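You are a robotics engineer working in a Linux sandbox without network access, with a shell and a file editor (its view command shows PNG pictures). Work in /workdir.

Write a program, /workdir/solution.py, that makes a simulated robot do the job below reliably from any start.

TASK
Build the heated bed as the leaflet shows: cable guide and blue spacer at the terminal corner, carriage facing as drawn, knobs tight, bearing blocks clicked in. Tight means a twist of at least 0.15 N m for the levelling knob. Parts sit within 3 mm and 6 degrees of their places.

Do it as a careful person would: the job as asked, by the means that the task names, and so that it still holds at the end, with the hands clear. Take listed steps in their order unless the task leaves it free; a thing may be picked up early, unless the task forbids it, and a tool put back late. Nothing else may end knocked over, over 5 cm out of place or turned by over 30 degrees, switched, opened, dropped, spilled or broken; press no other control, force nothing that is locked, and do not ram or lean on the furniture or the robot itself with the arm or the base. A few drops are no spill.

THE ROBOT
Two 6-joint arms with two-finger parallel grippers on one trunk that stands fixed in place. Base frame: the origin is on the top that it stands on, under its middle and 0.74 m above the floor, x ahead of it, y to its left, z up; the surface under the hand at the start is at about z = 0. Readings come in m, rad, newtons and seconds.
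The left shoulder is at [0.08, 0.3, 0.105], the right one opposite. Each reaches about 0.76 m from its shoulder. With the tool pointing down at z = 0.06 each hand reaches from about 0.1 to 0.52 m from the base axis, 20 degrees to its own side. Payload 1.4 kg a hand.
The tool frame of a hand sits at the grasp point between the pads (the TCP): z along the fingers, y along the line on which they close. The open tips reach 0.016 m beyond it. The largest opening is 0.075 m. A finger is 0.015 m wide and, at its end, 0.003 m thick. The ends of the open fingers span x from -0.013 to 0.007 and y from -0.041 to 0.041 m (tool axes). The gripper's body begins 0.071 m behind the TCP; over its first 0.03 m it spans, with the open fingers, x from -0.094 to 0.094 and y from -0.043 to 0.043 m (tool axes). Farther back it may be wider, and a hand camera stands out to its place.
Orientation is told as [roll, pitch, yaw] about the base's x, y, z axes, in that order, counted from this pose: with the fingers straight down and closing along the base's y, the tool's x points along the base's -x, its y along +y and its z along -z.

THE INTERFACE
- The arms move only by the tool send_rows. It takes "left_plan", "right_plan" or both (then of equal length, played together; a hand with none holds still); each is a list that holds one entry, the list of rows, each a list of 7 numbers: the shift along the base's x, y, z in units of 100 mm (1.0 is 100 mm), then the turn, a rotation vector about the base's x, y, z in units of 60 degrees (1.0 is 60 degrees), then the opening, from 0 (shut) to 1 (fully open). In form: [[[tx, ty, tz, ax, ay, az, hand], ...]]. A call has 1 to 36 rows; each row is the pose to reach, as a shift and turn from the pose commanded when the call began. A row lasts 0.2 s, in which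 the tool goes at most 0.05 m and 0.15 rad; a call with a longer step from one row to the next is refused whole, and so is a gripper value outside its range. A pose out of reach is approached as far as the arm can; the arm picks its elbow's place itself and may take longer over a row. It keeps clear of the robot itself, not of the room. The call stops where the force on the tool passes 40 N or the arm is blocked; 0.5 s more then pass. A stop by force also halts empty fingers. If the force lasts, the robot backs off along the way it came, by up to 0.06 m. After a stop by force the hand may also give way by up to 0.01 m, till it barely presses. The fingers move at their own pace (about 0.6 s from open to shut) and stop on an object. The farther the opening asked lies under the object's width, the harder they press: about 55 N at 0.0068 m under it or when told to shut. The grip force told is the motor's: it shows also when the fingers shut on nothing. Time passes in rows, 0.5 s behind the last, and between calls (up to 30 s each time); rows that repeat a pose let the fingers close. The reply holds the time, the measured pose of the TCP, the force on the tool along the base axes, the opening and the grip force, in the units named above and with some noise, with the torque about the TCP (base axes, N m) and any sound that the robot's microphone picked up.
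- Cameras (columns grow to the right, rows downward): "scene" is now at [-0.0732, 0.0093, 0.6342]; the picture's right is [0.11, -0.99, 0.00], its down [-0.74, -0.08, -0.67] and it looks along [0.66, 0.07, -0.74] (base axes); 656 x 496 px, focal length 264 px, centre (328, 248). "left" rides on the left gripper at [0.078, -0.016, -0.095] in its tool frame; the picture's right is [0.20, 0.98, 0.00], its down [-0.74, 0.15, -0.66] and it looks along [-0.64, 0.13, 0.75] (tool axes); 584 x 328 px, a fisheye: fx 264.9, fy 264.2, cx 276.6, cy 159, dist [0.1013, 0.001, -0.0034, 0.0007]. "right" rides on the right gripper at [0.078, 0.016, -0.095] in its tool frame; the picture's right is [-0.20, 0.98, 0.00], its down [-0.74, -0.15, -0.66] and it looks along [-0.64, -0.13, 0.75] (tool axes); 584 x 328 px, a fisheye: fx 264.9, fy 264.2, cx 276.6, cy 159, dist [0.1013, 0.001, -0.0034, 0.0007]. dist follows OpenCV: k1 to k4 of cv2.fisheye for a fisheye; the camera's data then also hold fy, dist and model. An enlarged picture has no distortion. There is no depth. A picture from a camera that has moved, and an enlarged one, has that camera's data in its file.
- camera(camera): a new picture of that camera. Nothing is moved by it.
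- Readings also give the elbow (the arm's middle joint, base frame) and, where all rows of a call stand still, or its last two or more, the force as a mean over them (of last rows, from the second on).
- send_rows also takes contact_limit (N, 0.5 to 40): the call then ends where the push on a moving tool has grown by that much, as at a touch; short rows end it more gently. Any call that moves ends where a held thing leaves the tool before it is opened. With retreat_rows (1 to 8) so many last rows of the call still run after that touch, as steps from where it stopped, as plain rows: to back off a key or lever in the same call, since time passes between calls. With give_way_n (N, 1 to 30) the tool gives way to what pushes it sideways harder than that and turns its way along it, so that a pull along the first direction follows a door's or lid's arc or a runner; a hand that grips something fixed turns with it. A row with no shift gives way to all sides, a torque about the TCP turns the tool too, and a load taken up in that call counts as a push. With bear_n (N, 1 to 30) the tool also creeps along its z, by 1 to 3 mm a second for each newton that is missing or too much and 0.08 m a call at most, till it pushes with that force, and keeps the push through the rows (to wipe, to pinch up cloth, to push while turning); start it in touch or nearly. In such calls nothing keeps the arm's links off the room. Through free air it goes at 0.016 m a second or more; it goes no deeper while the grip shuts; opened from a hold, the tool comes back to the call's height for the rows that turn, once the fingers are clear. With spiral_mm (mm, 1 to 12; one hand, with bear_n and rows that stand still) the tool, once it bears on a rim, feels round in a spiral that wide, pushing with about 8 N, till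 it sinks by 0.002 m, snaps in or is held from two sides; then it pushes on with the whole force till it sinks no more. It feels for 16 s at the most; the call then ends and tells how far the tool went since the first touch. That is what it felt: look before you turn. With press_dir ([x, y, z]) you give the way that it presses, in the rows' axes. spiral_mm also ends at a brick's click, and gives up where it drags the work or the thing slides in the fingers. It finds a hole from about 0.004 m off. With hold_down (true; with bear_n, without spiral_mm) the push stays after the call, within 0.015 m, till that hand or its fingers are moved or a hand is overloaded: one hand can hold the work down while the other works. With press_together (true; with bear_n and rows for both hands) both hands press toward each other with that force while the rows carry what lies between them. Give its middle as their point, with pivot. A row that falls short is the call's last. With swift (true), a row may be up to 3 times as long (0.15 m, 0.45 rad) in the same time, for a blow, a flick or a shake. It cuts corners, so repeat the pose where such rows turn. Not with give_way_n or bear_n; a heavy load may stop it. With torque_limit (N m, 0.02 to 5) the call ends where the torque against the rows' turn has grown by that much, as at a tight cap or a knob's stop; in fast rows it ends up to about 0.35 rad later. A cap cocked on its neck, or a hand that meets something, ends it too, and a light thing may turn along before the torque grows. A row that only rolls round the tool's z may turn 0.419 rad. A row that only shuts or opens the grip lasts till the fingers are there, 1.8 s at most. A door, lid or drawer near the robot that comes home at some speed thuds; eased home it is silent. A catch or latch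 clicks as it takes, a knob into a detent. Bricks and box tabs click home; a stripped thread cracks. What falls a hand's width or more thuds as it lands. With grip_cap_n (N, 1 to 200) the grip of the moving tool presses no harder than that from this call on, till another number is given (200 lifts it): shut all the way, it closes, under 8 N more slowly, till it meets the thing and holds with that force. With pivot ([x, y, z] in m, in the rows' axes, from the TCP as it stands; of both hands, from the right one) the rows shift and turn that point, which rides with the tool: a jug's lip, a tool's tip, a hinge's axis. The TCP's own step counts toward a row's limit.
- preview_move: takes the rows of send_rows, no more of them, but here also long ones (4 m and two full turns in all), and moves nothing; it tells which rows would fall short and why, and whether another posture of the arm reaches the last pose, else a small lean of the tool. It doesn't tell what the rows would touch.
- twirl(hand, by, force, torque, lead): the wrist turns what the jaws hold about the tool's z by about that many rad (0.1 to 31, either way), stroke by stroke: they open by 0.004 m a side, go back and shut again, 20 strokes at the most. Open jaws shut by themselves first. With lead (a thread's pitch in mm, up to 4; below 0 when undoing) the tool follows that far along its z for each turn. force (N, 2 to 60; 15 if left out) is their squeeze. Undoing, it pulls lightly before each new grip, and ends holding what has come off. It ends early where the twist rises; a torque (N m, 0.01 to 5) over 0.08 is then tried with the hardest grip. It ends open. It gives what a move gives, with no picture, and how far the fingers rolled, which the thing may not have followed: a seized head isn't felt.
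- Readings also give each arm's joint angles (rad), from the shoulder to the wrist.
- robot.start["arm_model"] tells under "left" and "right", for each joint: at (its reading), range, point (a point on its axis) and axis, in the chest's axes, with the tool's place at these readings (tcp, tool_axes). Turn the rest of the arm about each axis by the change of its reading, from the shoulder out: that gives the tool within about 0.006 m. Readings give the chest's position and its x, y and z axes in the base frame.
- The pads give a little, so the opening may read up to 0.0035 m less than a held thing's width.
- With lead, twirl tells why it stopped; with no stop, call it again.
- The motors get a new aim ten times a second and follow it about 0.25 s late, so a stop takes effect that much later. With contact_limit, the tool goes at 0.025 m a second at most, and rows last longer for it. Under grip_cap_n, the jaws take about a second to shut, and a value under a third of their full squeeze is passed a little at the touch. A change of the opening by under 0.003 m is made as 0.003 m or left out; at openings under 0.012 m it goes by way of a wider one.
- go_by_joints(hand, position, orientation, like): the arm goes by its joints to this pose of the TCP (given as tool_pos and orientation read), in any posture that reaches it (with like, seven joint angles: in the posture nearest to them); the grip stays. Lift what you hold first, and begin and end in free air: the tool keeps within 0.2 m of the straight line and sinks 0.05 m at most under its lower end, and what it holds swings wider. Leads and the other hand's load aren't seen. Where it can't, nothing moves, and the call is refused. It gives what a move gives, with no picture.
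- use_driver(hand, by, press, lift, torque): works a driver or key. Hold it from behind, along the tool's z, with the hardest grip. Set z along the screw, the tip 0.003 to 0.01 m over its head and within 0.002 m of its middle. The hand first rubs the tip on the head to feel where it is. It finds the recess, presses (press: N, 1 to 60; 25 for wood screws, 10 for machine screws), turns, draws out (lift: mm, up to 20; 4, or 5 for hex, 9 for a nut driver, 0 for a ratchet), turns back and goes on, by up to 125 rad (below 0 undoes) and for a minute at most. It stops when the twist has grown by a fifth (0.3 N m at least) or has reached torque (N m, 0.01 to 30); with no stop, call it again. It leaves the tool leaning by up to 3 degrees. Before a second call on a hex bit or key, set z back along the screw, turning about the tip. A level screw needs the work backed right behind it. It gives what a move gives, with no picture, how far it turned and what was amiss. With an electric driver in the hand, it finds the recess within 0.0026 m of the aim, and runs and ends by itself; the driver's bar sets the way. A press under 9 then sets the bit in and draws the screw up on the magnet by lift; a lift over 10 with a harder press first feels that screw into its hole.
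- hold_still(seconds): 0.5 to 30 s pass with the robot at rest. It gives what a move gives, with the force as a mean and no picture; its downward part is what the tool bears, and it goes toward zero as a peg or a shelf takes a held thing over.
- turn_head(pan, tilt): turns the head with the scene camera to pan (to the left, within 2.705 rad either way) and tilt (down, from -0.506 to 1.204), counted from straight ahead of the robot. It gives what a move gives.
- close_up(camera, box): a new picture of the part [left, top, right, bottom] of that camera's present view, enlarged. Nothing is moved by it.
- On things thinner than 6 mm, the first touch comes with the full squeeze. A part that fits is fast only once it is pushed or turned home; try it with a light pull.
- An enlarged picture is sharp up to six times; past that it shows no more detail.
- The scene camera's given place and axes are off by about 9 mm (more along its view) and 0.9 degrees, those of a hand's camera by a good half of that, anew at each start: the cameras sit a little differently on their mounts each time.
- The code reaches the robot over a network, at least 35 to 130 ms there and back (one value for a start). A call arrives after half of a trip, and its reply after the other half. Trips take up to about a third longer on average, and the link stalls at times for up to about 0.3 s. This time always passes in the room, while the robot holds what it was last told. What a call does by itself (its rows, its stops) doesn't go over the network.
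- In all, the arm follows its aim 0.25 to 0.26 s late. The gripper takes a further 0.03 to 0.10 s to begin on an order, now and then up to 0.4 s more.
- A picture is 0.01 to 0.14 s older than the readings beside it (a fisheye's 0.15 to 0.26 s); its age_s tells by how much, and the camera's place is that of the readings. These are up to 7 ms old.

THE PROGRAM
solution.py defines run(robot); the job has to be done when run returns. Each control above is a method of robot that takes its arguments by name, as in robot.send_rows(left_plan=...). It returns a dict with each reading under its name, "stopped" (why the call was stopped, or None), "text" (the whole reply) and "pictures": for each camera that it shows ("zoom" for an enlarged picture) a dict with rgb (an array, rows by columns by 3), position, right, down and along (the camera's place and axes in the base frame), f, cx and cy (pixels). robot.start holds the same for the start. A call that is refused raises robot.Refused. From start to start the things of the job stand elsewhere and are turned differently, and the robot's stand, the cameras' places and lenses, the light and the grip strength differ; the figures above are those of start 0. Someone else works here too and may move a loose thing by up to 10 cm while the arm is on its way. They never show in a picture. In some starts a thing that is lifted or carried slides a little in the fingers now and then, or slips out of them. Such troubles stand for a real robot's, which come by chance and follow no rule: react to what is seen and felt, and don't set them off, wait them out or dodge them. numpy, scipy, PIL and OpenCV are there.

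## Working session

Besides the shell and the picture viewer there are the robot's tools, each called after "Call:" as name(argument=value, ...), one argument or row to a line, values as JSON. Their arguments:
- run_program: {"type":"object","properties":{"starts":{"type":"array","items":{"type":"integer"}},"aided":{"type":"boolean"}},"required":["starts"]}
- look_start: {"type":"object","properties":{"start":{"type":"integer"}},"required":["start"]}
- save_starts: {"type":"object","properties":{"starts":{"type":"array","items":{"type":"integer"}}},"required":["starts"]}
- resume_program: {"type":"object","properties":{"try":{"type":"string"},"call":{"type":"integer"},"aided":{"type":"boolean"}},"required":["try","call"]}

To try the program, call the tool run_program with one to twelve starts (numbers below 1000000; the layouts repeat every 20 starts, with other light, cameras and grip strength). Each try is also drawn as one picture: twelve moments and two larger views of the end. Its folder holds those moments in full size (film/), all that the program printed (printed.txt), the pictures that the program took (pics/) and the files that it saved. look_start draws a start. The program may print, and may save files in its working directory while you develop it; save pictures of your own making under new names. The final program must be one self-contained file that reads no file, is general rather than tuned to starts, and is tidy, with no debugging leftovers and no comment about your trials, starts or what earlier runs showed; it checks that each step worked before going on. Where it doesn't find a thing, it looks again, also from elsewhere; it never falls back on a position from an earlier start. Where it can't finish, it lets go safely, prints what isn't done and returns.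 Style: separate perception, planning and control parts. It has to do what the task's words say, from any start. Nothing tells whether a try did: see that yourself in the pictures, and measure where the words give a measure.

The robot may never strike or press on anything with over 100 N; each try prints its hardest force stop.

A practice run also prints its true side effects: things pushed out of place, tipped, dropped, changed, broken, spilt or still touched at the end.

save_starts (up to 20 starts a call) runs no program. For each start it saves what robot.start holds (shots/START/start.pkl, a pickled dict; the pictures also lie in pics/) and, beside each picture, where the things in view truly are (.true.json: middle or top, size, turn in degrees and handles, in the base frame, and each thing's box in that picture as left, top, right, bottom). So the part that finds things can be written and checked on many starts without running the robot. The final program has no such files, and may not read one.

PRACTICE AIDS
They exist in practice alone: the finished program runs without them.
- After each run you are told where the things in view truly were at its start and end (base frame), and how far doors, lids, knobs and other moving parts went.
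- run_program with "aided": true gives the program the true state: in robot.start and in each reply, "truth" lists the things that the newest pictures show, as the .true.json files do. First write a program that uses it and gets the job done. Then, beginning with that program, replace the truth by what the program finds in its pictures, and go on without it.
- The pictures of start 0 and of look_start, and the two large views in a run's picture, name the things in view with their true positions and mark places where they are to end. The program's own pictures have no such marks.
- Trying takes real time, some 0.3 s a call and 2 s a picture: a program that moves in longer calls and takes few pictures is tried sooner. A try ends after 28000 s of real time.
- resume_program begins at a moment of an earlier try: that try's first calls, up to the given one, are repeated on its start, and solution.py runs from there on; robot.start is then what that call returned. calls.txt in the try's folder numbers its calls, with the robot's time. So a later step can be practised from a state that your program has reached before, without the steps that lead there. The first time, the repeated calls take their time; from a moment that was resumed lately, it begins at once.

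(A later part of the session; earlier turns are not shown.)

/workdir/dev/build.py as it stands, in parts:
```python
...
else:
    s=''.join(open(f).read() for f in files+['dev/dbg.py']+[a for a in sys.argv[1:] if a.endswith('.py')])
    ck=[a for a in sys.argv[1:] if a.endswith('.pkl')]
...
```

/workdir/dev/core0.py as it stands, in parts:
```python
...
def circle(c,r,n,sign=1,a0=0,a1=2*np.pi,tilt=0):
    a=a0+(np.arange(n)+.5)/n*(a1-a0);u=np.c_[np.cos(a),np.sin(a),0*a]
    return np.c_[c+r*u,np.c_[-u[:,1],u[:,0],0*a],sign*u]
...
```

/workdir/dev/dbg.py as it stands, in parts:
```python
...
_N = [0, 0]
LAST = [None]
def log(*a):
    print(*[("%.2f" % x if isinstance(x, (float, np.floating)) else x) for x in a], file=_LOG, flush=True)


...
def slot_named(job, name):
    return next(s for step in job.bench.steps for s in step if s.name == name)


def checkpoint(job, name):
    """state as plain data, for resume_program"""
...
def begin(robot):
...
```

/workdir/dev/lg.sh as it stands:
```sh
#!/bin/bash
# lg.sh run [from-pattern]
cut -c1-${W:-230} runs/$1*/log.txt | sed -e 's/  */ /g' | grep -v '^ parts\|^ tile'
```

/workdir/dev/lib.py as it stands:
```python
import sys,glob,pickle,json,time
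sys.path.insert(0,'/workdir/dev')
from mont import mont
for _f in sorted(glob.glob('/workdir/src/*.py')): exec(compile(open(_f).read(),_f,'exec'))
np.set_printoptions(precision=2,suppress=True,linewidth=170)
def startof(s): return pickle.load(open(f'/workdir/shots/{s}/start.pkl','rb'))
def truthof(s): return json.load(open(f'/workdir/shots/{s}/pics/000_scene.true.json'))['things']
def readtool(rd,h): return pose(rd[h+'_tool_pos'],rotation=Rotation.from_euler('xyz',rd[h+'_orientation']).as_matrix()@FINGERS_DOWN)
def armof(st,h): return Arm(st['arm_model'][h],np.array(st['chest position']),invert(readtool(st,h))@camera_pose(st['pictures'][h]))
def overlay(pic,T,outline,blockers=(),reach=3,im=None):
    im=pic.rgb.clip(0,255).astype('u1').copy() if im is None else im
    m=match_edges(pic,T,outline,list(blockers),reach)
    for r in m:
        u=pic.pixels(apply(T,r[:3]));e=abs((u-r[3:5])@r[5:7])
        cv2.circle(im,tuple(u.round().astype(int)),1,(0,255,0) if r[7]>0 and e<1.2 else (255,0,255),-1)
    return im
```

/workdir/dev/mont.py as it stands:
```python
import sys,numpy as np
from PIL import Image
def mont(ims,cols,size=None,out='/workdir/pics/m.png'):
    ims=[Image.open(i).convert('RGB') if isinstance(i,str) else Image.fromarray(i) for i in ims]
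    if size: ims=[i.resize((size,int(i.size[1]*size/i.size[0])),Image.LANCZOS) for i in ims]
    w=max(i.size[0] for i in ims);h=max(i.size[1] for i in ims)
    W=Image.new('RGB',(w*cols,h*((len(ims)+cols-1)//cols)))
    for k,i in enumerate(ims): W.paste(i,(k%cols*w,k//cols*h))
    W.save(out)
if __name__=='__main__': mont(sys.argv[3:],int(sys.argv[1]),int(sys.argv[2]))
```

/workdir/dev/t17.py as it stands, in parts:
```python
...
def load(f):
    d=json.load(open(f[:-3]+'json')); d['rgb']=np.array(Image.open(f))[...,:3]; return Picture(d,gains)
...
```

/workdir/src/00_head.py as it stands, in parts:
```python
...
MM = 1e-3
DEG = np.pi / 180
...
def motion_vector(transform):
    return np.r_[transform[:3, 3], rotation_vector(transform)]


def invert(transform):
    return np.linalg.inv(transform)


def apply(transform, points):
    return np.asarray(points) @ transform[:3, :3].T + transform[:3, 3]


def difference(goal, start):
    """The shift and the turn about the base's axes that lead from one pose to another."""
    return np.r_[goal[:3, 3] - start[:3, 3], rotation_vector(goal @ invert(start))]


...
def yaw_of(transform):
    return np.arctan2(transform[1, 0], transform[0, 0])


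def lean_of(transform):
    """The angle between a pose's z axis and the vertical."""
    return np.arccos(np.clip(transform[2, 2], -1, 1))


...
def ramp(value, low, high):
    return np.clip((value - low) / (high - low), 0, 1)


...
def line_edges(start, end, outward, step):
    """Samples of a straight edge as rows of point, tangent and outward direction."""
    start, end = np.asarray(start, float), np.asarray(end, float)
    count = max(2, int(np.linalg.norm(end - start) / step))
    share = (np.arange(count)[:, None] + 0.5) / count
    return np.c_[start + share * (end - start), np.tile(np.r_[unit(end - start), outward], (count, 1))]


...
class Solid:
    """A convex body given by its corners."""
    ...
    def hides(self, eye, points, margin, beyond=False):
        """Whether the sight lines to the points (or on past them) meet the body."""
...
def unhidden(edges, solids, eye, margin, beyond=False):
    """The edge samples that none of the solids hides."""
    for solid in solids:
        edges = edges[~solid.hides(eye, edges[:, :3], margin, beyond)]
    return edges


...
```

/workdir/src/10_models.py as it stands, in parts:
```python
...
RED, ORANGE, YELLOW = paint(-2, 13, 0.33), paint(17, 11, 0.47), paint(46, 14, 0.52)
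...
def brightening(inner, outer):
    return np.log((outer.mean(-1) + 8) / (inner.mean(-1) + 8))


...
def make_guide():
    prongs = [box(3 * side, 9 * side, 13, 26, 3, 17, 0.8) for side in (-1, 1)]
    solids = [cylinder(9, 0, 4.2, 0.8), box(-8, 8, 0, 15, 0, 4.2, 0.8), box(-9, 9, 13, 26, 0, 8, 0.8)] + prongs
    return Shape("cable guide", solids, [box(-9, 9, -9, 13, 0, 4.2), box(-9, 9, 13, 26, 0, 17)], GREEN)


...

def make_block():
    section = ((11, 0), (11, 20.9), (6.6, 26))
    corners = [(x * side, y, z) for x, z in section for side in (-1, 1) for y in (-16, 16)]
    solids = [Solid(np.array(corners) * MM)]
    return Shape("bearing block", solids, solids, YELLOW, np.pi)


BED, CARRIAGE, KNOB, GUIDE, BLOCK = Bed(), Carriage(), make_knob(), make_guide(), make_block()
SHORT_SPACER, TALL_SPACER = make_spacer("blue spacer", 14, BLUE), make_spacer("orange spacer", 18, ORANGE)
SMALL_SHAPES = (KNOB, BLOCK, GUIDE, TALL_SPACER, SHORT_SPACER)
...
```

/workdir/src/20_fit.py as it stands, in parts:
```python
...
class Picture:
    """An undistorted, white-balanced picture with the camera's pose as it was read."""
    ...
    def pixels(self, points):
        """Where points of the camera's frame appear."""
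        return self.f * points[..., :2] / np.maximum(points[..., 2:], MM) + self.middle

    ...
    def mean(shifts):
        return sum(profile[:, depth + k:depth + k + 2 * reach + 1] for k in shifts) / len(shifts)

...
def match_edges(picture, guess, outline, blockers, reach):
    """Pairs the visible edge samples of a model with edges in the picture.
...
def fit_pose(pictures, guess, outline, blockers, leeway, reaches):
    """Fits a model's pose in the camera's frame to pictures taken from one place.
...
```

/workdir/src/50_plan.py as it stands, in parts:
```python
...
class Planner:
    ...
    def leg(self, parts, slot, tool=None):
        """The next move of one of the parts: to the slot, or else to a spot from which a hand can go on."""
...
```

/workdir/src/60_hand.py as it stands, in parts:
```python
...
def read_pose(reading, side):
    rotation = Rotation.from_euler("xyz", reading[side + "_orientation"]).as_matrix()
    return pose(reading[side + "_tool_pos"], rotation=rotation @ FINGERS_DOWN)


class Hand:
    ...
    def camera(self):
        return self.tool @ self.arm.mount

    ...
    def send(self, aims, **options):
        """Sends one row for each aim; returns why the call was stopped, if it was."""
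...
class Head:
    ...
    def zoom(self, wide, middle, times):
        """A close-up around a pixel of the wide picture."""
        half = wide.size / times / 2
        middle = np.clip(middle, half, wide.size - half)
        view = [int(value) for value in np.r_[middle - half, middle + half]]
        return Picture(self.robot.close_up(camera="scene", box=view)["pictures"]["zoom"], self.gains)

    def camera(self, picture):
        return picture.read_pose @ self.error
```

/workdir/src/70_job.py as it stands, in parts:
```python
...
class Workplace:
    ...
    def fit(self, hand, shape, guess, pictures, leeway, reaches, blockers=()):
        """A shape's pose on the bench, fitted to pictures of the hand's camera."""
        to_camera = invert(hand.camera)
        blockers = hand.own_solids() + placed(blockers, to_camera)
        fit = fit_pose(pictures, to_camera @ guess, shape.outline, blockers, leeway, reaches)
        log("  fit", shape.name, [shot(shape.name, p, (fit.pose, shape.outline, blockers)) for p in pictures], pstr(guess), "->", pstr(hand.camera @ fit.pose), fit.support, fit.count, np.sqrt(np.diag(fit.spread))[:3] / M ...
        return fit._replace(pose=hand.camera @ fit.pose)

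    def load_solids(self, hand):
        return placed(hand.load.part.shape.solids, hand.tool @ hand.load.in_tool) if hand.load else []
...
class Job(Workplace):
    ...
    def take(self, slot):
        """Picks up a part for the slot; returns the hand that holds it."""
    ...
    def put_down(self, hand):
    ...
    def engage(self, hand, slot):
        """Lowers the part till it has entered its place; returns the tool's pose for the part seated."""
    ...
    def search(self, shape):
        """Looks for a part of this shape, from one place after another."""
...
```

```bash
cd /workdir && python3 - <<'EOF'
s=open('dev/dbg.py').read()
s+='''

_FITS = open("fits.pkl", "ab")


def keepfit(tag, hand, shape, guess, pictures, blockers, leeway, reaches):
    pickle.dump(dict(tag=tag, shape=shape.name, guess=guess, camera=hand.camera, tool=hand.tool, gains=hand.gains, leeway=leeway, reaches=reaches,
                     blockers=[b.corners.astype("f4") for b in blockers], pics=[(p.f, *(p.middle + 0.5), *p.read_pose[:3, 3]) for p in pictures]), _FITS)
    _FITS.flush()
'''
open('dev/dbg.py','w').write(s)
s=open('src/70_job.py').read()
s=s.replace('''        return fit._replace(pose=hand.camera @ fit.pose)

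    def load_solids''','''        keepfit(_N[0], hand, shape, to_camera @ guess, pictures, blockers, leeway, reaches)  #dbg
        return fit._replace(pose=hand.camera @ fit.pose)

    def load_solids''')
open('src/70_job.py','w').write(s)
s=open('dev/lib.py').read()
s+='''
SHAPES={s.name:s for s in (BED,CARRIAGE)+SMALL_SHAPES}
def pstr(T): return "[%.1f %.1f %.1f | %.1f %.1f]" % (*(T[:3, 3] / MM), yaw_of(T) / DEG, lean_of(T) / DEG)
def fits_of(run,shape=None,tags=None):
    """recorded fits of a run, ready to be replayed"""
    from PIL import Image
    d=glob.glob('/workdir/runs/%s*'%run)[0];index=[(j,json.load(open(j))) for j in sorted(glob.glob(d+'/pics/*zoom.json'))]
    keys=np.array([[m['f'],m['cx'],m['cy'],*m['position']] for j,m in index]);f=open(d+'/fits.pkl','rb')
    while True:
        try: r=pickle.load(f)
        except EOFError: return
        if shape and r['shape']!=shape or tags and r['tag'] not in tags: continue
        ks=[np.argmin(abs(keys-p).sum(1)) for p in r['pics']]
        r['pictures']=[Picture(dict(index[k][1],rgb=np.array(Image.open(index[k][0][:-4]+'png').convert('RGB'))),r['gains']) for k in ks]
        r['blockers']=[Solid(c) for c in r['blockers']];r['shape']=SHAPES[r['shape']]
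        yield r
def refit(r,**kw):
    r=dict(r,**kw);return fit_pose(r['pictures'],r['guess'],r['shape'].outline,r['blockers'],r['leeway'],r['reaches'])
'''
open('dev/lib.py','w').write(s)
EOF
cat > dev/x14.py <<'EOF'


def run(robot):
    job = begin(robot)
    def rep(tag):
        job.robot.camera(camera=hand.side)
        log(tag, difference(goal, hand.tool) / np.repeat([MM, DEG], 3), [(x["name"][:3], x["centre"], x["yaw"], x["tilt"]) for x in (LAST[0].get("truth") or []) if x["centre"][2] > 0.02 and "leaf" not in x["name"]], [k for k in hand.reply if not re.match("left|right|chest|head", k)])
    try:
        slot = slot_named(job, "bearing block 3")
        for _ in range(3):
            job.search(BLOCK)
            hand = job.take(slot)
            if hand.load.leg.slot:
                break
            job.put_down(hand)
        checkpoint(job, "held block")
        goal = hand.tool
        rep("held")
        goal = job.engage(hand, slot)
        checkpoint(job, "entered")
        rep("entered")
        for push in (12, 20, 30):
            hand.send([hand.aim] * 5, bear_n=push, press_dir=[0, 0, -1])
            log(hand.reply["text"])
            rep(push)
    except Exception:
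        log(traceback.format_exc())
        print("failed")
EOF
python3 dev/build.py dev/x14.py runs/030_start0/ck_carriage.pkl
```

```text
resume at call 362 of runs/030_start0
2030 lines
```

Call:
resume_program(
  try="030_start0",
  call=362,
  aided=true,
)

```text
start 0: the program ran to its end; ended at 360 s after 47 calls; force stops 0; side effects: hb block0 is still touched; picture: runs/037_start0/film.png
truly, at the start (base frame, m): heated bed middle [0.337, 0.079, 0.017], turned -98.0 degrees; cable guide middle [0.261, -0.076, 0.009], turned -102.0 degrees; short spacer middle [0.184, -0.162, 0.007], turned -26.0 degrees; tall spacer middle [0.236, -0.205, 0.009], turned 34.0 degrees; tall spacer middle [0.212, -0.121, 0.009], turned -67.0 degrees; tall spacer middle [0.301, -0.198, 0.009], turned 10.0 degrees; bed carriage middle [0.301, 0.373, 0.014], turned 91.0 degrees; levelling knob middle [0.306, -0.289, 0.007], turned -72.0 degrees; levelling knob middle [0.456, -0.113, 0.007], turned -100.0 degrees; levelling knob middle [0.389, -0.098, 0.007], turned -151.0 degrees; levelling knob middle [0.384, -0.204, 0.007], turned 29.0 degrees; bearing block middle [0.496, -0.182, 0.013], turned 165.0 degrees; bearing block middle [0.563, -0.173, 0.013], turned 79.0 degrees; bearing block middle [0.61, -0.293, 0.013], turned 43.0 degrees; leaflet middle [0.619, 0.09, 0.133], turned -90.0 degrees
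truly, at the end (base frame, m): heated bed middle [0.337, 0.079, 0.017], turned -98.0 degrees; cable guide middle [0.442, 0.151, 0.012], turned -99.0 degrees; short spacer middle [0.433, 0.152, 0.015], turned -42.0 degrees; tall spacer middle [0.241, 0.006, 0.013], turned 82.0 degrees; tall spacer middle [0.265, 0.175, 0.013], turned -108.0 degrees; tall spacer middle [0.41, -0.016, 0.013], turned 50.0 degrees; bed carriage middle [0.338, 0.079, 0.036], turned -98.0 degrees; levelling knob middle [0.456, -0.113, 0.007], turned -100.0 degrees; levelling knob middle [0.389, -0.098, 0.007], turned -151.0 degrees; levelling knob middle [0.384, -0.204, 0.007], turned 29.0 degrees; bearing block middle [0.333, 0.044, 0.039], turned -98.0 degrees; bearing block middle [0.563, -0.173, 0.013], turned 79.0 degrees; bearing block middle [0.61, -0.293, 0.013], turned 43.0 degrees; leaflet middle [0.619, 0.09, 0.133], turned -90.0 degrees
```

```bash
cd /workdir && W=400 bash dev/lg.sh 037 | sed -n '/held block/,$p' | grep -v '^left\|^chest\|^head\|^right_j\|^right_el' | head -90
```

```text
CHECKPOINT held block calls 377 time 337.30 real 25
held [ 0. 0. 0. -0. -0. -0.] [('bed', [0.338, 0.079, 0.036], -98.0, 0), ('bea', [0.495, -0.182, 0.031], 165.0, 0)] ['stopped', 'text', 'time', 'truth', 'pictures']
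 .379 t340.9 r n14 lag[ 0.3 -1.4 -0. 0.7 -0.7 -0.4] at[339.7 16.6 81. ] y82.4 F[5.5 4.8 0.3] w31.1/33 Tz-0.08 
 .380 t341.9 r n2 lag[ 0.3 -1.7 1.3 -1.2 -0.4 0.4] at[340.8 18.8 72.5] y82.4 F[3. 3.3 1.2] w31.1/33 Tz0.02 
 fit bearing block ['d009'] [340.7 21.7 43.2 | 81.8 0.1] -> [340.6 23.1 45.2 | 81.5 3.9] 1.00 188 [0.04 0.05 0.07]
 in tool [3.7 -0.1 28.4 | -179.4 165.9] -> [1.9 0.2 26.7 | -179.1 169.7]
 fit heated bed ['d010'] [343.5 56.7 0.0 | -98.1 0.0] -> [343.6 56.2 -0.0 | -98.0 0.0] 0.99 409 [0.04 0.05 0.08]
 fit heated bed ['d011', 'd012'] [343.6 56.2 -0.0 | -98.0 0.0] -> [343.6 56.2 -0.0 | -98.0 0.0] 0.97 557 [0.03 0.03 0.05]
 .384 t343.3 r n2 lag[ 0.3 1.1 -1. 0.8 0.3 -0.5] at[339.6 16.7 62.9] y82.8 F[-3.8 -4.6 -0.6] w31.1/33 Tz-0.01 
 fit bearing block ['d013'] [339.0 19.0 35.6 | 81.8 0.3] -> [338.9 18.9 35.8 | 82.1 0.6] 0.97 207 [0.04 0.04 0.06]
 in tool [1.9 0.2 26.7 | -179.1 169.7] -> [2.0 0.4 26.5 | -179.3 170.2]
 fit heated bed ['d014'] [343.6 56.2 0.0 | -98.0 0.0] -> [343.3 57.3 -0.2 | -98.0 0.0] 0.98 408 [0.04 0.05 0.08]
 fit heated bed ['d015', 'd016'] [343.3 57.3 -0.2 | -98.0 0.0] -> [343.3 57.3 -0.2 | -98.0 0.0] 0.97 542 [0.03 0.04 0.06]
 .388 t344.5 r n1 lag[ 0.3 0.6 -0.6 0.6 0.4 0.3] at[339.5 18.4 58.4] y82.5 F[-4.6 -5.4 -2.3] w31.1/33 Tz0.04 
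 .389 t345.2 r n1 lag[ 0.3 -0.7 0.4 -0.5 0.5 0.3] at[339.4 19.5 58.7] y82.6 F[3.4 3.7 0.5] w31.1/33 Tz0.04 
 .390 t346.0 r n1 lag[ 0.3 -0.6 -0.1 0.8 0.1 0.3] at[338.7 17.8 57.7] y82.6 F[-3.3 -6.5 -2.6] w31.1/33 Tz-0.01 
 .391 t346.8 r n1 lag[ 0.2 0.6 -0.2 0.2 -0.7 0.2] at[338.2 19.9 61.1] y82.6 F[-7. -9.1 -3.7] w31.1/33 Tz-0.01 
 .392 t347.7 r n1 lag[-0.3 0.5 0.2 0.4 -0.5 -0.2] at[338. 19.4 60.2] y82.8 F[3.1 4.1 1.2] w31.1/32 Tz-0.03 
 .393 t348.4 r n1 lag[-0.2 -0.8 0.3 -0.7 0.3 0.3] at[338.7 18.5 59.9] y82.6 F[2.7 3.8 1.7] w31.1/33 Tz0.03 
 centred False [-0.19 0.48 -8.77]
 .394 t349.2 r n1 lag[ 0.2 -0.6 0.1 -0.5 0.3 0.2] at[338.8 18.5 57.9] y82.5 F[4.3 4.4 0.6] w31.1/33 Tz0.02 
 .395 t350.0 r n1 lag[ 0.2 0.7 -0.2 -0. 0.3 -0.4] at[339.3 19. 54.7] y82.5 F[-0.5 -0.6 3.7] w31.1/33 Tz-0.08 
 .396 t350.8 r n1 lag[ 0.2 0.7 0.6 -0.7 0.2 -0.3] at[339.2 19.5 54.9] y82.6 F[0.9 0.2 2.7] w31.1/32 Tz-0.01 
 .397 t351.5 r n1 lag[ 0.2 0.8 0.6 -0.6 -0.8 -0.4] at[338.9 19.5 54.8] y82.7 F[ 1. -0.8 3.8] w31.1/33 Tz0.01 
 .398 t352.3 r n1 lag[-0.3 0.8 0.8 -0.7 -0.7 -0.3] at[339.2 19.8 54.9] y82.7 F[5.2 6.3 5.5] w31.1/32 Tz-0.04 
 .399 t353.1 r n1 lag[-0.2 0.9 0.9 0.4 -0.6 -0.1] at[339.5 19.5 54.7] y82.7 F[1.6 3.2 5.4] w31.1/33 Tz-0.01 
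 .400 t353.8 r n1 lag[ 0.2 0.9 1. -0.6 0.4 0.1] at[339.2 19.4 54.9] y82.4 F[0.5 1.1 3.7] w31.1/33 Tz0.05 
 .401 t354.6 r n1 lag[ 0.2 1.1 1. -0.5 0.3 -0.3] at[339. 19.1 54.8] y82.6 F[3.6 3. 4.7] w31.1/33 Tz-0.02 
 .402 t355.4 r n1 lag[ 0.3 1.3 0.7 0.8 -0.6 -0.3] at[338.9 18.9 54. ] y82.6 F[4.8 5.4 8. ] w31.1/33 Tz-0.09 
CHECKPOINT entered calls 402 time 355.40 real 54
entered [-0.42 0.1 -2.89 -0.14 0.19 -0. ] [('bed', [0.338, 0.079, 0.036], -98.0, 0), ('bea', [0.333, 0.044, 0.04], -98.0, 5)] ['stopped', 'text', 'time', 'truth', 'pictures']
 .404 t357.0 r n5 lag[ 0.2 2.2 -1. 2.2 -0.7 -0.4] at[338.4 18.9 53.8] y82.7 F[ 4.6 3. 10.5] w31.1/33 Tz0.00 {'bear_n': 12, 'press_dir': [0, 0, -1]} 
time: 357.0
right_tool_pos: [0.3403, 0.0308, 0.0599]
right_orientation: [0.056, -0.15, 1.483]
right_contact_force: [4.6, 3.0, 10.5]
right_mean force: [4.13, 4.39, 9.52]
right_ft_torque: [0.07, 0.0, 0.0]
right_gripper_width: 0.0311
right_finger_force: 33.0
right joints allow a turn about the tool's z of: [2.793, -1.396]
12 [ 0.02 0.07 -2.69 -0.65 0.62 -0.06] [('bed', [0.338, 0.079, 0.036], -98.0, 0), ('bea', [0.333, 0.044, 0.04], -98.0, 4)] ['stopped', 'text', 'time', 'truth', 'pictures']
 .406 t358.8 r n5 lag[ 0.2 3.5 -3.3 4.2 -0.6 -0.4] at[338.4 18.8 53.1] y82.7 F[ 2.7 2.9 16.8] w31.1/32 Tz-0.02 {'bear_n': 20, 'press_dir': [0, 0, -1]} 
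time: 358.8
right_tool_pos: [0.3401, 0.0307, 0.0588]
right_orientation: [0.047, -0.164, 1.485]
right_contact_force: [2.7, 2.9, 16.8]
right_mean force: [3.6, 3.58, 15.85]
right_ft_torque: [0.04, -0.03, -0.02]
right_gripper_width: 0.0311
right_finger_force: 32.2
right joints allow a turn about the tool's z of: [2.793, -1.396]
20 [ 0.08 0.16 -1.91 -1.37 1.23 -0.08] [('bed', [0.338, 0.079, 0.036], -98.0, 0), ('bea', [0.333, 0.044, 0.04], -98.0, 3)] ['stopped', 'text', 'time', 'truth', 'pictures']
 .408 t360.4 r n5 lag[ 0.1 4.6 -5.7 6.3 -0.7 -0.5] at[337.7 18.8 51.4] y82.8 F[ 1.7 -0.2 21.8] w31.1/33 Tz0.00 {'bear_n': 30, 'press_dir': [0, 0, -1]} ['heard: snap']
time: 360.4
right_tool_pos: [0.3393, 0.0305, 0.0568]
right_orientation: [0.038, -0.176, 1.485]
right_contact_force: [1.7, -0.2, 21.8]
right_mean force: [2.02, 1.29, 21.62]
right_ft_torque: [0.21, 0.15, 0.0]
right_gripper_width: 0.0311
right_finger_force: 32.9
right joints allow a turn about the tool's z of: [2.793, -1.396]
heard: snap
30 [ 0.74 0.18 -0.23 -2.04 1.79 -0.17] [('bed', [0.338, 0.079, 0.036], -98.0, 0), ('bea', [0.333, 0.044, 0.039], -98.0, 1)] ['stopped', 'text', 'time', 'heard', 'truth', 'pictures']
```

```bash
cd /workdir && cat > dev/t22.py <<'EOF'
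from lib import *
from PIL import Image
ims=[]
for r in fits_of('037','bearing block'):
    f=refit(r)
    if f.support<0.6: continue
    print(r['tag'],pstr(r['camera']@r['guess']),'->',pstr(r['camera']@f.pose),'%.2f'%f.support,f.count,np.sqrt(np.diag(f.spread))/np.repeat([MM,DEG],3), motion_vector(invert(r['guess'])@f.pose)/np.repeat([MM,DEG],3))
    g=refit(r,leeway=r['leeway']*[1,1,1,10,10,1])
    print('    free lean ->',pstr(r['camera']@g.pose),'%.2f'%g.support,np.sqrt(np.diag(g.spread))/np.repeat([MM,DEG],3))
    if r['tag'] in (2,8,9):
        n='pics/o%d.png'%r['tag'];Image.fromarray(overlay(r['pictures'][0],f.pose,BLOCK.outline,r['blockers'])).save(n);ims.append(n)
import subprocess;subprocess.run(['python3','dev/mont.py','3','560']+ims)
EOF
python3 dev/t22.py
```

```text
2 [502.4 -207.9 0.0 | 165.0 0.0] -> [502.0 -207.9 0.0 | 164.9 0.2] 0.99 223 [0.05 0.04 0.06 0.08 0.17 0.11] [ 0.41  0.05  0.04  0.09  0.14 -0.11]
    free lean -> [502.0 -207.9 0.1 | 164.9 0.2] 0.99 [0.05 0.04 0.07 0.09 0.21 0.11]
3 [502.4 -207.9 0.0 | -165.0 0.0] -> [502.0 -207.9 0.0 | 164.9 0.2] 0.99 223 [0.05 0.04 0.06 0.08 0.17 0.11] [  0.36  -0.17   0.04   0.12   0.16 -30.07]
    free lean -> [502.0 -207.9 0.1 | 164.9 0.3] 0.99 [0.05 0.04 0.07 0.09 0.21 0.11]
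7 [502.4 -207.9 0.0 | -45.0 0.0] -> [502.0 -207.9 0.1 | -15.2 0.1] 0.99 223 [0.05 0.04 0.06 0.08 0.17 0.1 ] [-0.36 -0.28  0.06 -0.1  -0.08 29.84]
    free lean -> [502.0 -208.2 -0.1 | -16.1 1.0] 1.00 [0.08 0.02 0.16 0.12 0.38 0.13]
8 [502.0 -207.9 0.0 | -15.1 0.0] -> [501.7 -208.3 -1.6 | -15.6 1.0] 0.99 272 [0.05 0.04 0.05 0.08 0.21 0.12] [-0.17 -0.5  -1.65 -0.47 -0.83 -0.52]
    free lean -> [501.8 -208.4 -1.5 | -15.7 1.7] 0.99 [0.05 0.04 0.05 0.08 0.24 0.11]
9 [340.7 21.7 43.2 | 81.8 0.1] -> [340.6 23.1 45.2 | 81.5 3.9] 1.00 188 [0.04 0.05 0.07 0.12 0.22 0.13] [ 1.31  0.32  2.07 -0.09 -3.8  -0.35]
    free lean -> [340.5 23.1 45.4 | 81.7 4.4] 1.00 [0.04 0.05 0.07 0.12 0.23 0.13]
13 [339.0 19.0 35.6 | 81.8 0.3] -> [338.9 18.9 35.8 | 82.1 0.6] 0.97 207 [0.04 0.04 0.06 0.1  0.19 0.11] [-0.1   0.15  0.25  0.23 -0.45  0.27]
    free lean -> [338.9 18.9 35.9 | 82.1 0.6] 0.97 [0.04 0.04 0.06 0.1  0.2  0.11]
```

```bash
cd /workdir && cat > dev/t23.py <<'EOF'
from lib import *
from PIL import Image
ims=[]
for r in fits_of('037','bearing block',(2,8,9)):
    f=refit(r,leeway=r['leeway']*[1,1,1,.01,.01,1])
    p=r['pictures'][0];im=np.clip(p.rgb*1.35,0,255).astype('u1')
    c=p.pixels(apply(f.pose,BLOCK.corners));lo=np.maximum(c.min(0)-20,0).astype(int);hi=(c.max(0)+20).astype(int)
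    im=cv2.resize(im[lo[1]:hi[1],lo[0]:hi[0]],None,fx=2,fy=2,interpolation=cv2.INTER_CUBIC)
    for u in c: cv2.circle(im,tuple(((u-lo+.5)*2-.5).round().astype(int)),2,(255,0,0),-1)
    n='pics/o%d.png'%r['tag'];Image.fromarray(im).save(n);ims.append(n);print(im.shape,f.support,p.f)
import subprocess;subprocess.run(['python3','dev/mont.py','3','650']+ims)
EOF
python3 dev/t23.py
```

```text
(582, 610, 3) 0.9911111111111112 1220.5
(728, 726, 3) 0.9854014598540146 1275.2
(658, 658, 3) 0.825136612021858 1150.7
```

View /workdir/pics/m.png

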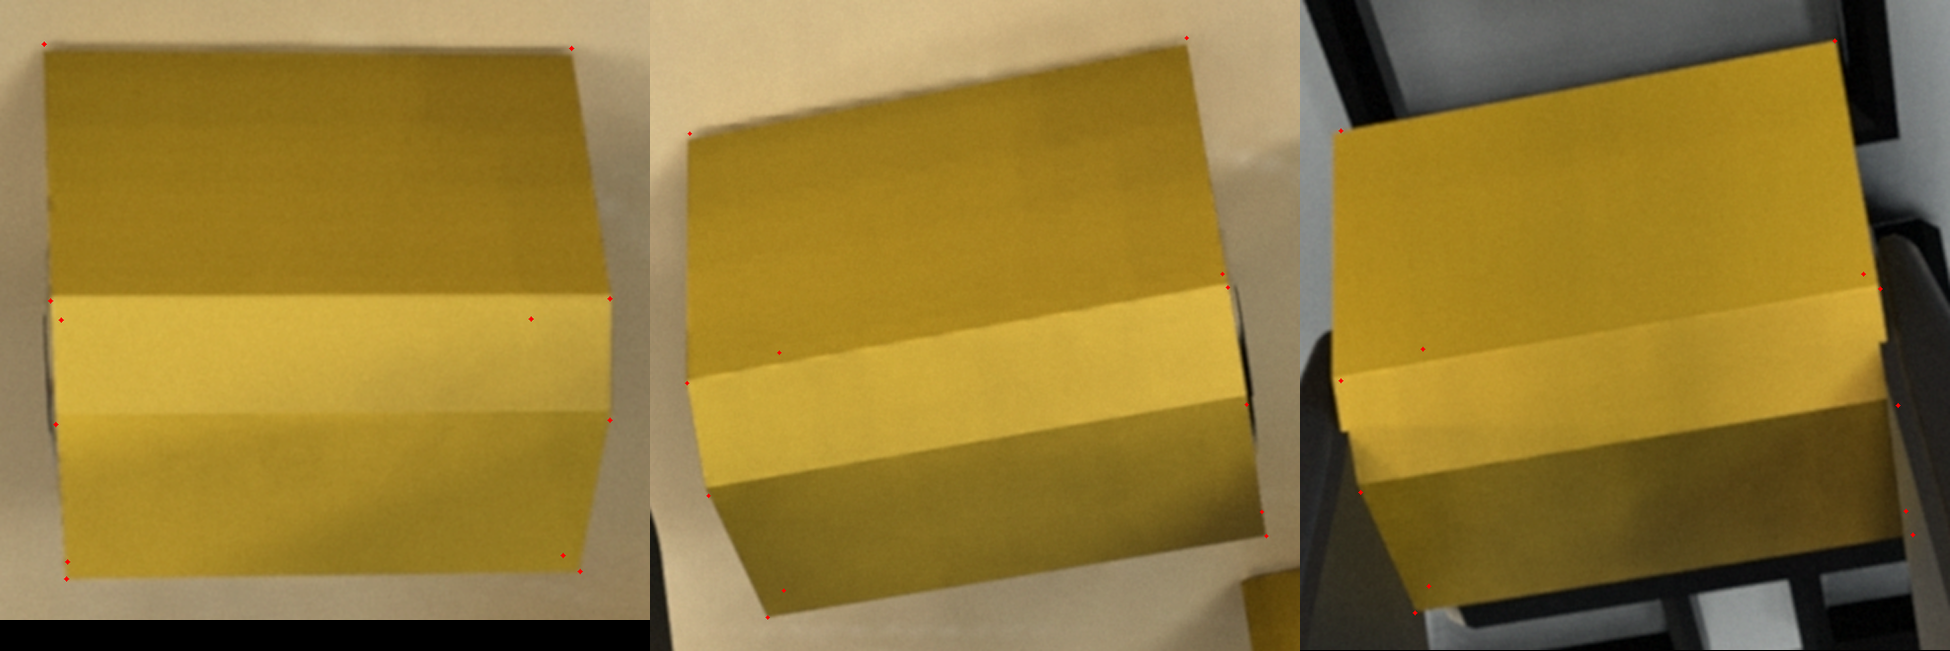

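```bash
cd /workdir && python3 - <<'EOF'
s=open('src/10_models.py').read()
a=s.index('def make_block():');b=s.index('BED, CARRIAGE, KNOB, GUIDE, BLOCK =')
s=s[:a]+'''def yellow_crease(inner, outer):
    return YELLOW(inner) * YELLOW(outer) * ramp(abs(brightening(inner, outer)), 0.03, 0.1)


class Block(Shape):
    def __init__(self, section=((10.4, 0), (11, 0.6), (11, 20.9), (6.6, 26)), half=16):
        corners = [(x * side, y, z) for x, z in section for side in (-1, 1) for y in (-half, half)]
        solids = [Solid(np.array(corners) * MM)]
        super().__init__("bearing block", solids, solids, YELLOW, np.pi)
        self.creases = np.vstack([line_edges(*np.array([(x * side, y, z) for y in (-13, 13)]) * MM, (side, 0, 1), MM)
                                  for x, z in section[-2:] for side in (-1, 1)])

    def outline(self, eye, f, reach):
        """The silhouette, and the creases within it, which tell how the block leans."""
        inside = self.creases[self.hull.hides(eye, self.creases[:, :3], -0.5 * MM, True)]
        creases = unhidden(inside, self.solids, eye, -0.3 * MM)
        return super().outline(eye, f, reach) + [(creases, yellow_crease, 1.0)] * (reach < 13)


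'''+s[b:]
s=s.replace("make_guide(), make_block()","make_guide(), Block()")
open('src/10_models.py','w').write(s)
EOF
cat > dev/t23.py <<'EOF'
from lib import *
from PIL import Image
from scipy.optimize import minimize
R=[r for r in fits_of('037','bearing block',(2,8,9,13))]
R[3]['guess']=R[2]['guess']
def blk(p): return Block(((11-p[0],0),(11,p[0]),(11,p[1]),(p[2],26)),p[3])
def errs(p,show=False):
    B=blk(p);out=[]
    for r in R:
        f=refit(r,shape=B,leeway=np.array([.01,.01,.01,1e-3,1e-3,.1]),reaches=(30,20,12,7,5,5))
        pic=r['pictures'][0];m=match_edges(pic,f.pose,B.outline,r['blockers'],8);m=m[m[:,7]>0]
        e=((pic.pixels(apply(f.pose,m[:,:3]))-m[:,3:5])*m[:,5:7]).sum(1);out.append(np.log1p(e**2).mean())
        if show:
            g=refit(r,shape=B);print(r['tag'],pstr(r['camera']@f.pose),'%.2f'%f.support,'| free',pstr(r['camera']@g.pose),'%.2f'%g.support,motion_vector(invert(f.pose)@g.pose)/np.repeat([MM,DEG],3))
            Image.fromarray(overlay(pic,f.pose,B.outline,r['blockers'])).save('pics/o%d.png'%r['tag'])
    return np.mean(out)
x=minimize(errs,[.6,20.6,6.3,16],method='Nelder-Mead',options=dict(maxfev=120,initial_simplex=np.array([.6,20.6,6.3,16])+np.vstack([np.zeros(4),np.eye(4)*.3])))
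print(x.x,x.fun,errs(x.x,True))
import subprocess;subprocess.run(['python3','dev/mont.py','4','480']+['pics/o%d.png'%r['tag'] for r in R])
EOF
python3 dev/t23.py
```

```text
2 [503.7 -208.1 -1.9 | 164.9 0.0] 1.00 | free [503.5 -208.2 -1.9 | 164.6 0.4] 0.99 [ 0.15  0.14  0.02  0.3  -0.27 -0.3 ]
8 [503.2 -208.8 -3.2 | -15.1 0.1] 0.99 | free [503.2 -208.9 -3.3 | -15.3 0.4] 0.98 [ 0.12 -0.12 -0.03 -0.28 -0.18 -0.25]
9 [341.0 24.1 43.3 | 81.6 0.1] 1.00 | free [340.9 24.1 43.3 | 81.6 0.0] 1.00 [ 0.    0.01 -0.02  0.04  0.06  0.03]
13 [339.3 19.8 33.8 | 81.9 3.7] 1.00 | free [339.4 19.8 33.7 | 81.8 3.8] 1.00 [ 0.02 -0.03 -0.04 -0.09  0.08 -0.1 ]
[ 0.04 20.72  7.07 16.33] 0.18604296365138315 0.18604296365138315
```

View /workdir/pics/m.png

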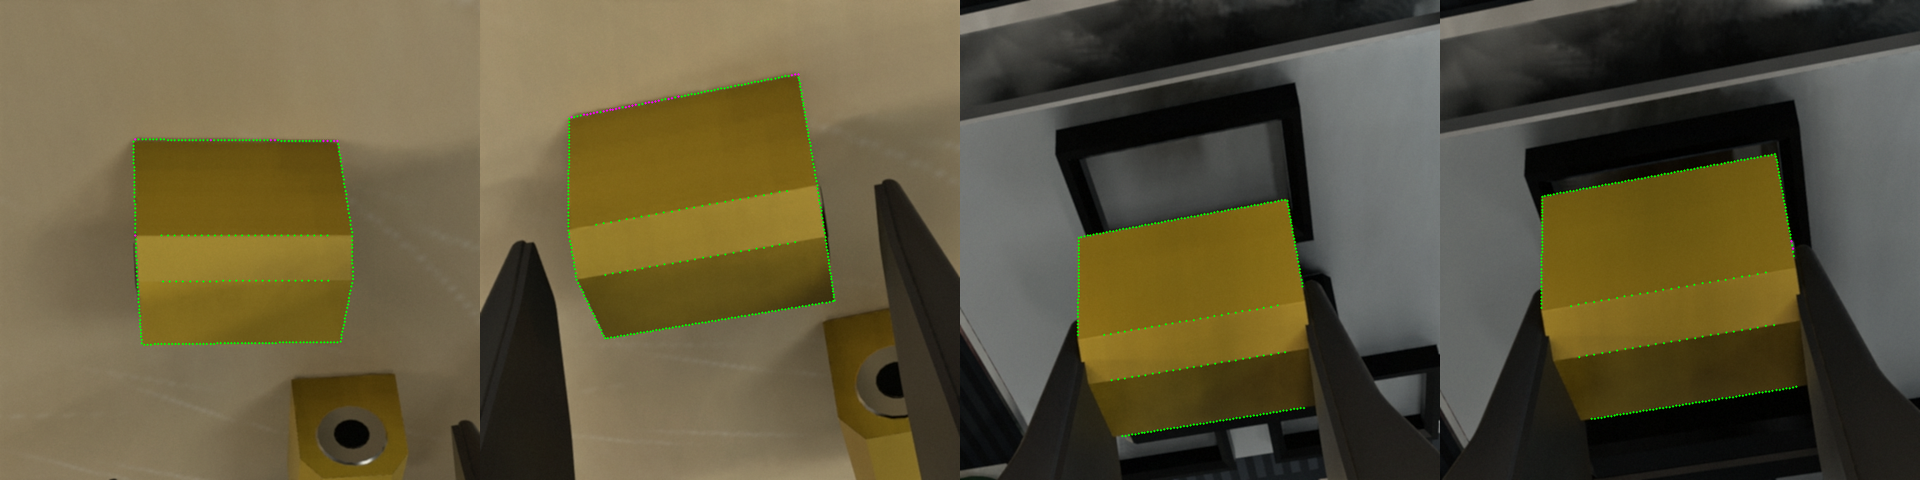

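```bash
cd /workdir && python3 -c "
import json
for t in json.load(open('shots/0/pics/000_scene.true.json'))['things']: print(t['name'],t.get('size'))" | sort -u
sed -i -e 's/def blk(p): .*/def blk(p): return Block(((p[3]-p[0],0),(p[3],p[0]),(p[3],p[1]),(p[2],26)),16)/' -e 's/\[.6,20.6,6.3,16\]/[.6,20.8,6.9,11]/g' dev/t23.py && python3 dev/t23.py;  sed -i -e 's/def blk(p): .*/def blk(p): return Block(((11-p[0],0),(11,p[0]),(11,p[1]),(p[2],26)),16)/' dev/t23.py && python3 dev/t23.py
```

```text
bearing block [0.022, 0.032, 0.026]
bed carriage [0.194, 0.194, 0.028]
cable guide [0.018, 0.035, 0.017]
heated bed [0.22, 0.22, 0.034]
leaflet [0.42, 0.193, 0.265]
levelling knob [0.04, 0.04, 0.013]
short spacer [0.016, 0.015, 0.014]
tall spacer [0.016, 0.015, 0.018]
2 [501.5 -207.8 0.1 | 165.0 0.0] 0.99 | free [501.4 -207.8 0.1 | 164.7 0.3] 0.99 [ 0.08  0.11  0.01  0.26 -0.17 -0.24]
8 [501.3 -208.0 -1.7 | -15.2 0.1] 1.00 | free [501.4 -208.1 -1.7 | -15.4 0.4] 0.98 [ 0.15 -0.12 -0.03 -0.28 -0.25 -0.21]
9 [340.4 22.2 44.8 | 81.6 0.1] 1.00 | free [340.4 22.3 44.8 | 81.6 0.1] 1.00 [ 0.01  0.01 -0.01  0.03 -0.01  0.03]
13 [338.9 18.0 35.3 | 81.9 3.7] 1.00 | free [338.9 18.0 35.3 | 81.9 3.7] 1.00 [ 0.03 -0.   -0.03 -0.    0.    0.01]
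[ 0.71 21.02  6.93 11.04] 0.17113323610280534 0.17113323610280534
2 [501.5 -207.7 0.1 | 165.0 0.0] 0.99 | free [501.3 -207.8 0.1 | 164.7 0.4] 0.99 [ 0.12  0.12  0.02  0.27 -0.22 -0.26]
8 [501.3 -208.0 -1.7 | -15.1 0.1] 1.00 | free [501.4 -208.1 -1.7 | -15.4 0.4] 0.98 [ 0.13 -0.12 -0.03 -0.28 -0.19 -0.25]
9 [340.4 22.2 44.8 | 81.6 0.1] 1.00 | free [340.4 22.2 44.8 | 81.6 0.0] 1.00 [ 0.01  0.01 -0.03  0.03  0.06  0.03]
13 [338.8 17.9 35.4 | 81.9 3.7] 1.00 | free [338.8 18.0 35.3 | 81.9 3.7] 1.00 [ 0.03  0.   -0.04  0.01  0.07  0.01]
[ 0.71 21.01  6.95 11.03] 0.17663830951148907 0.17663830951148907
```

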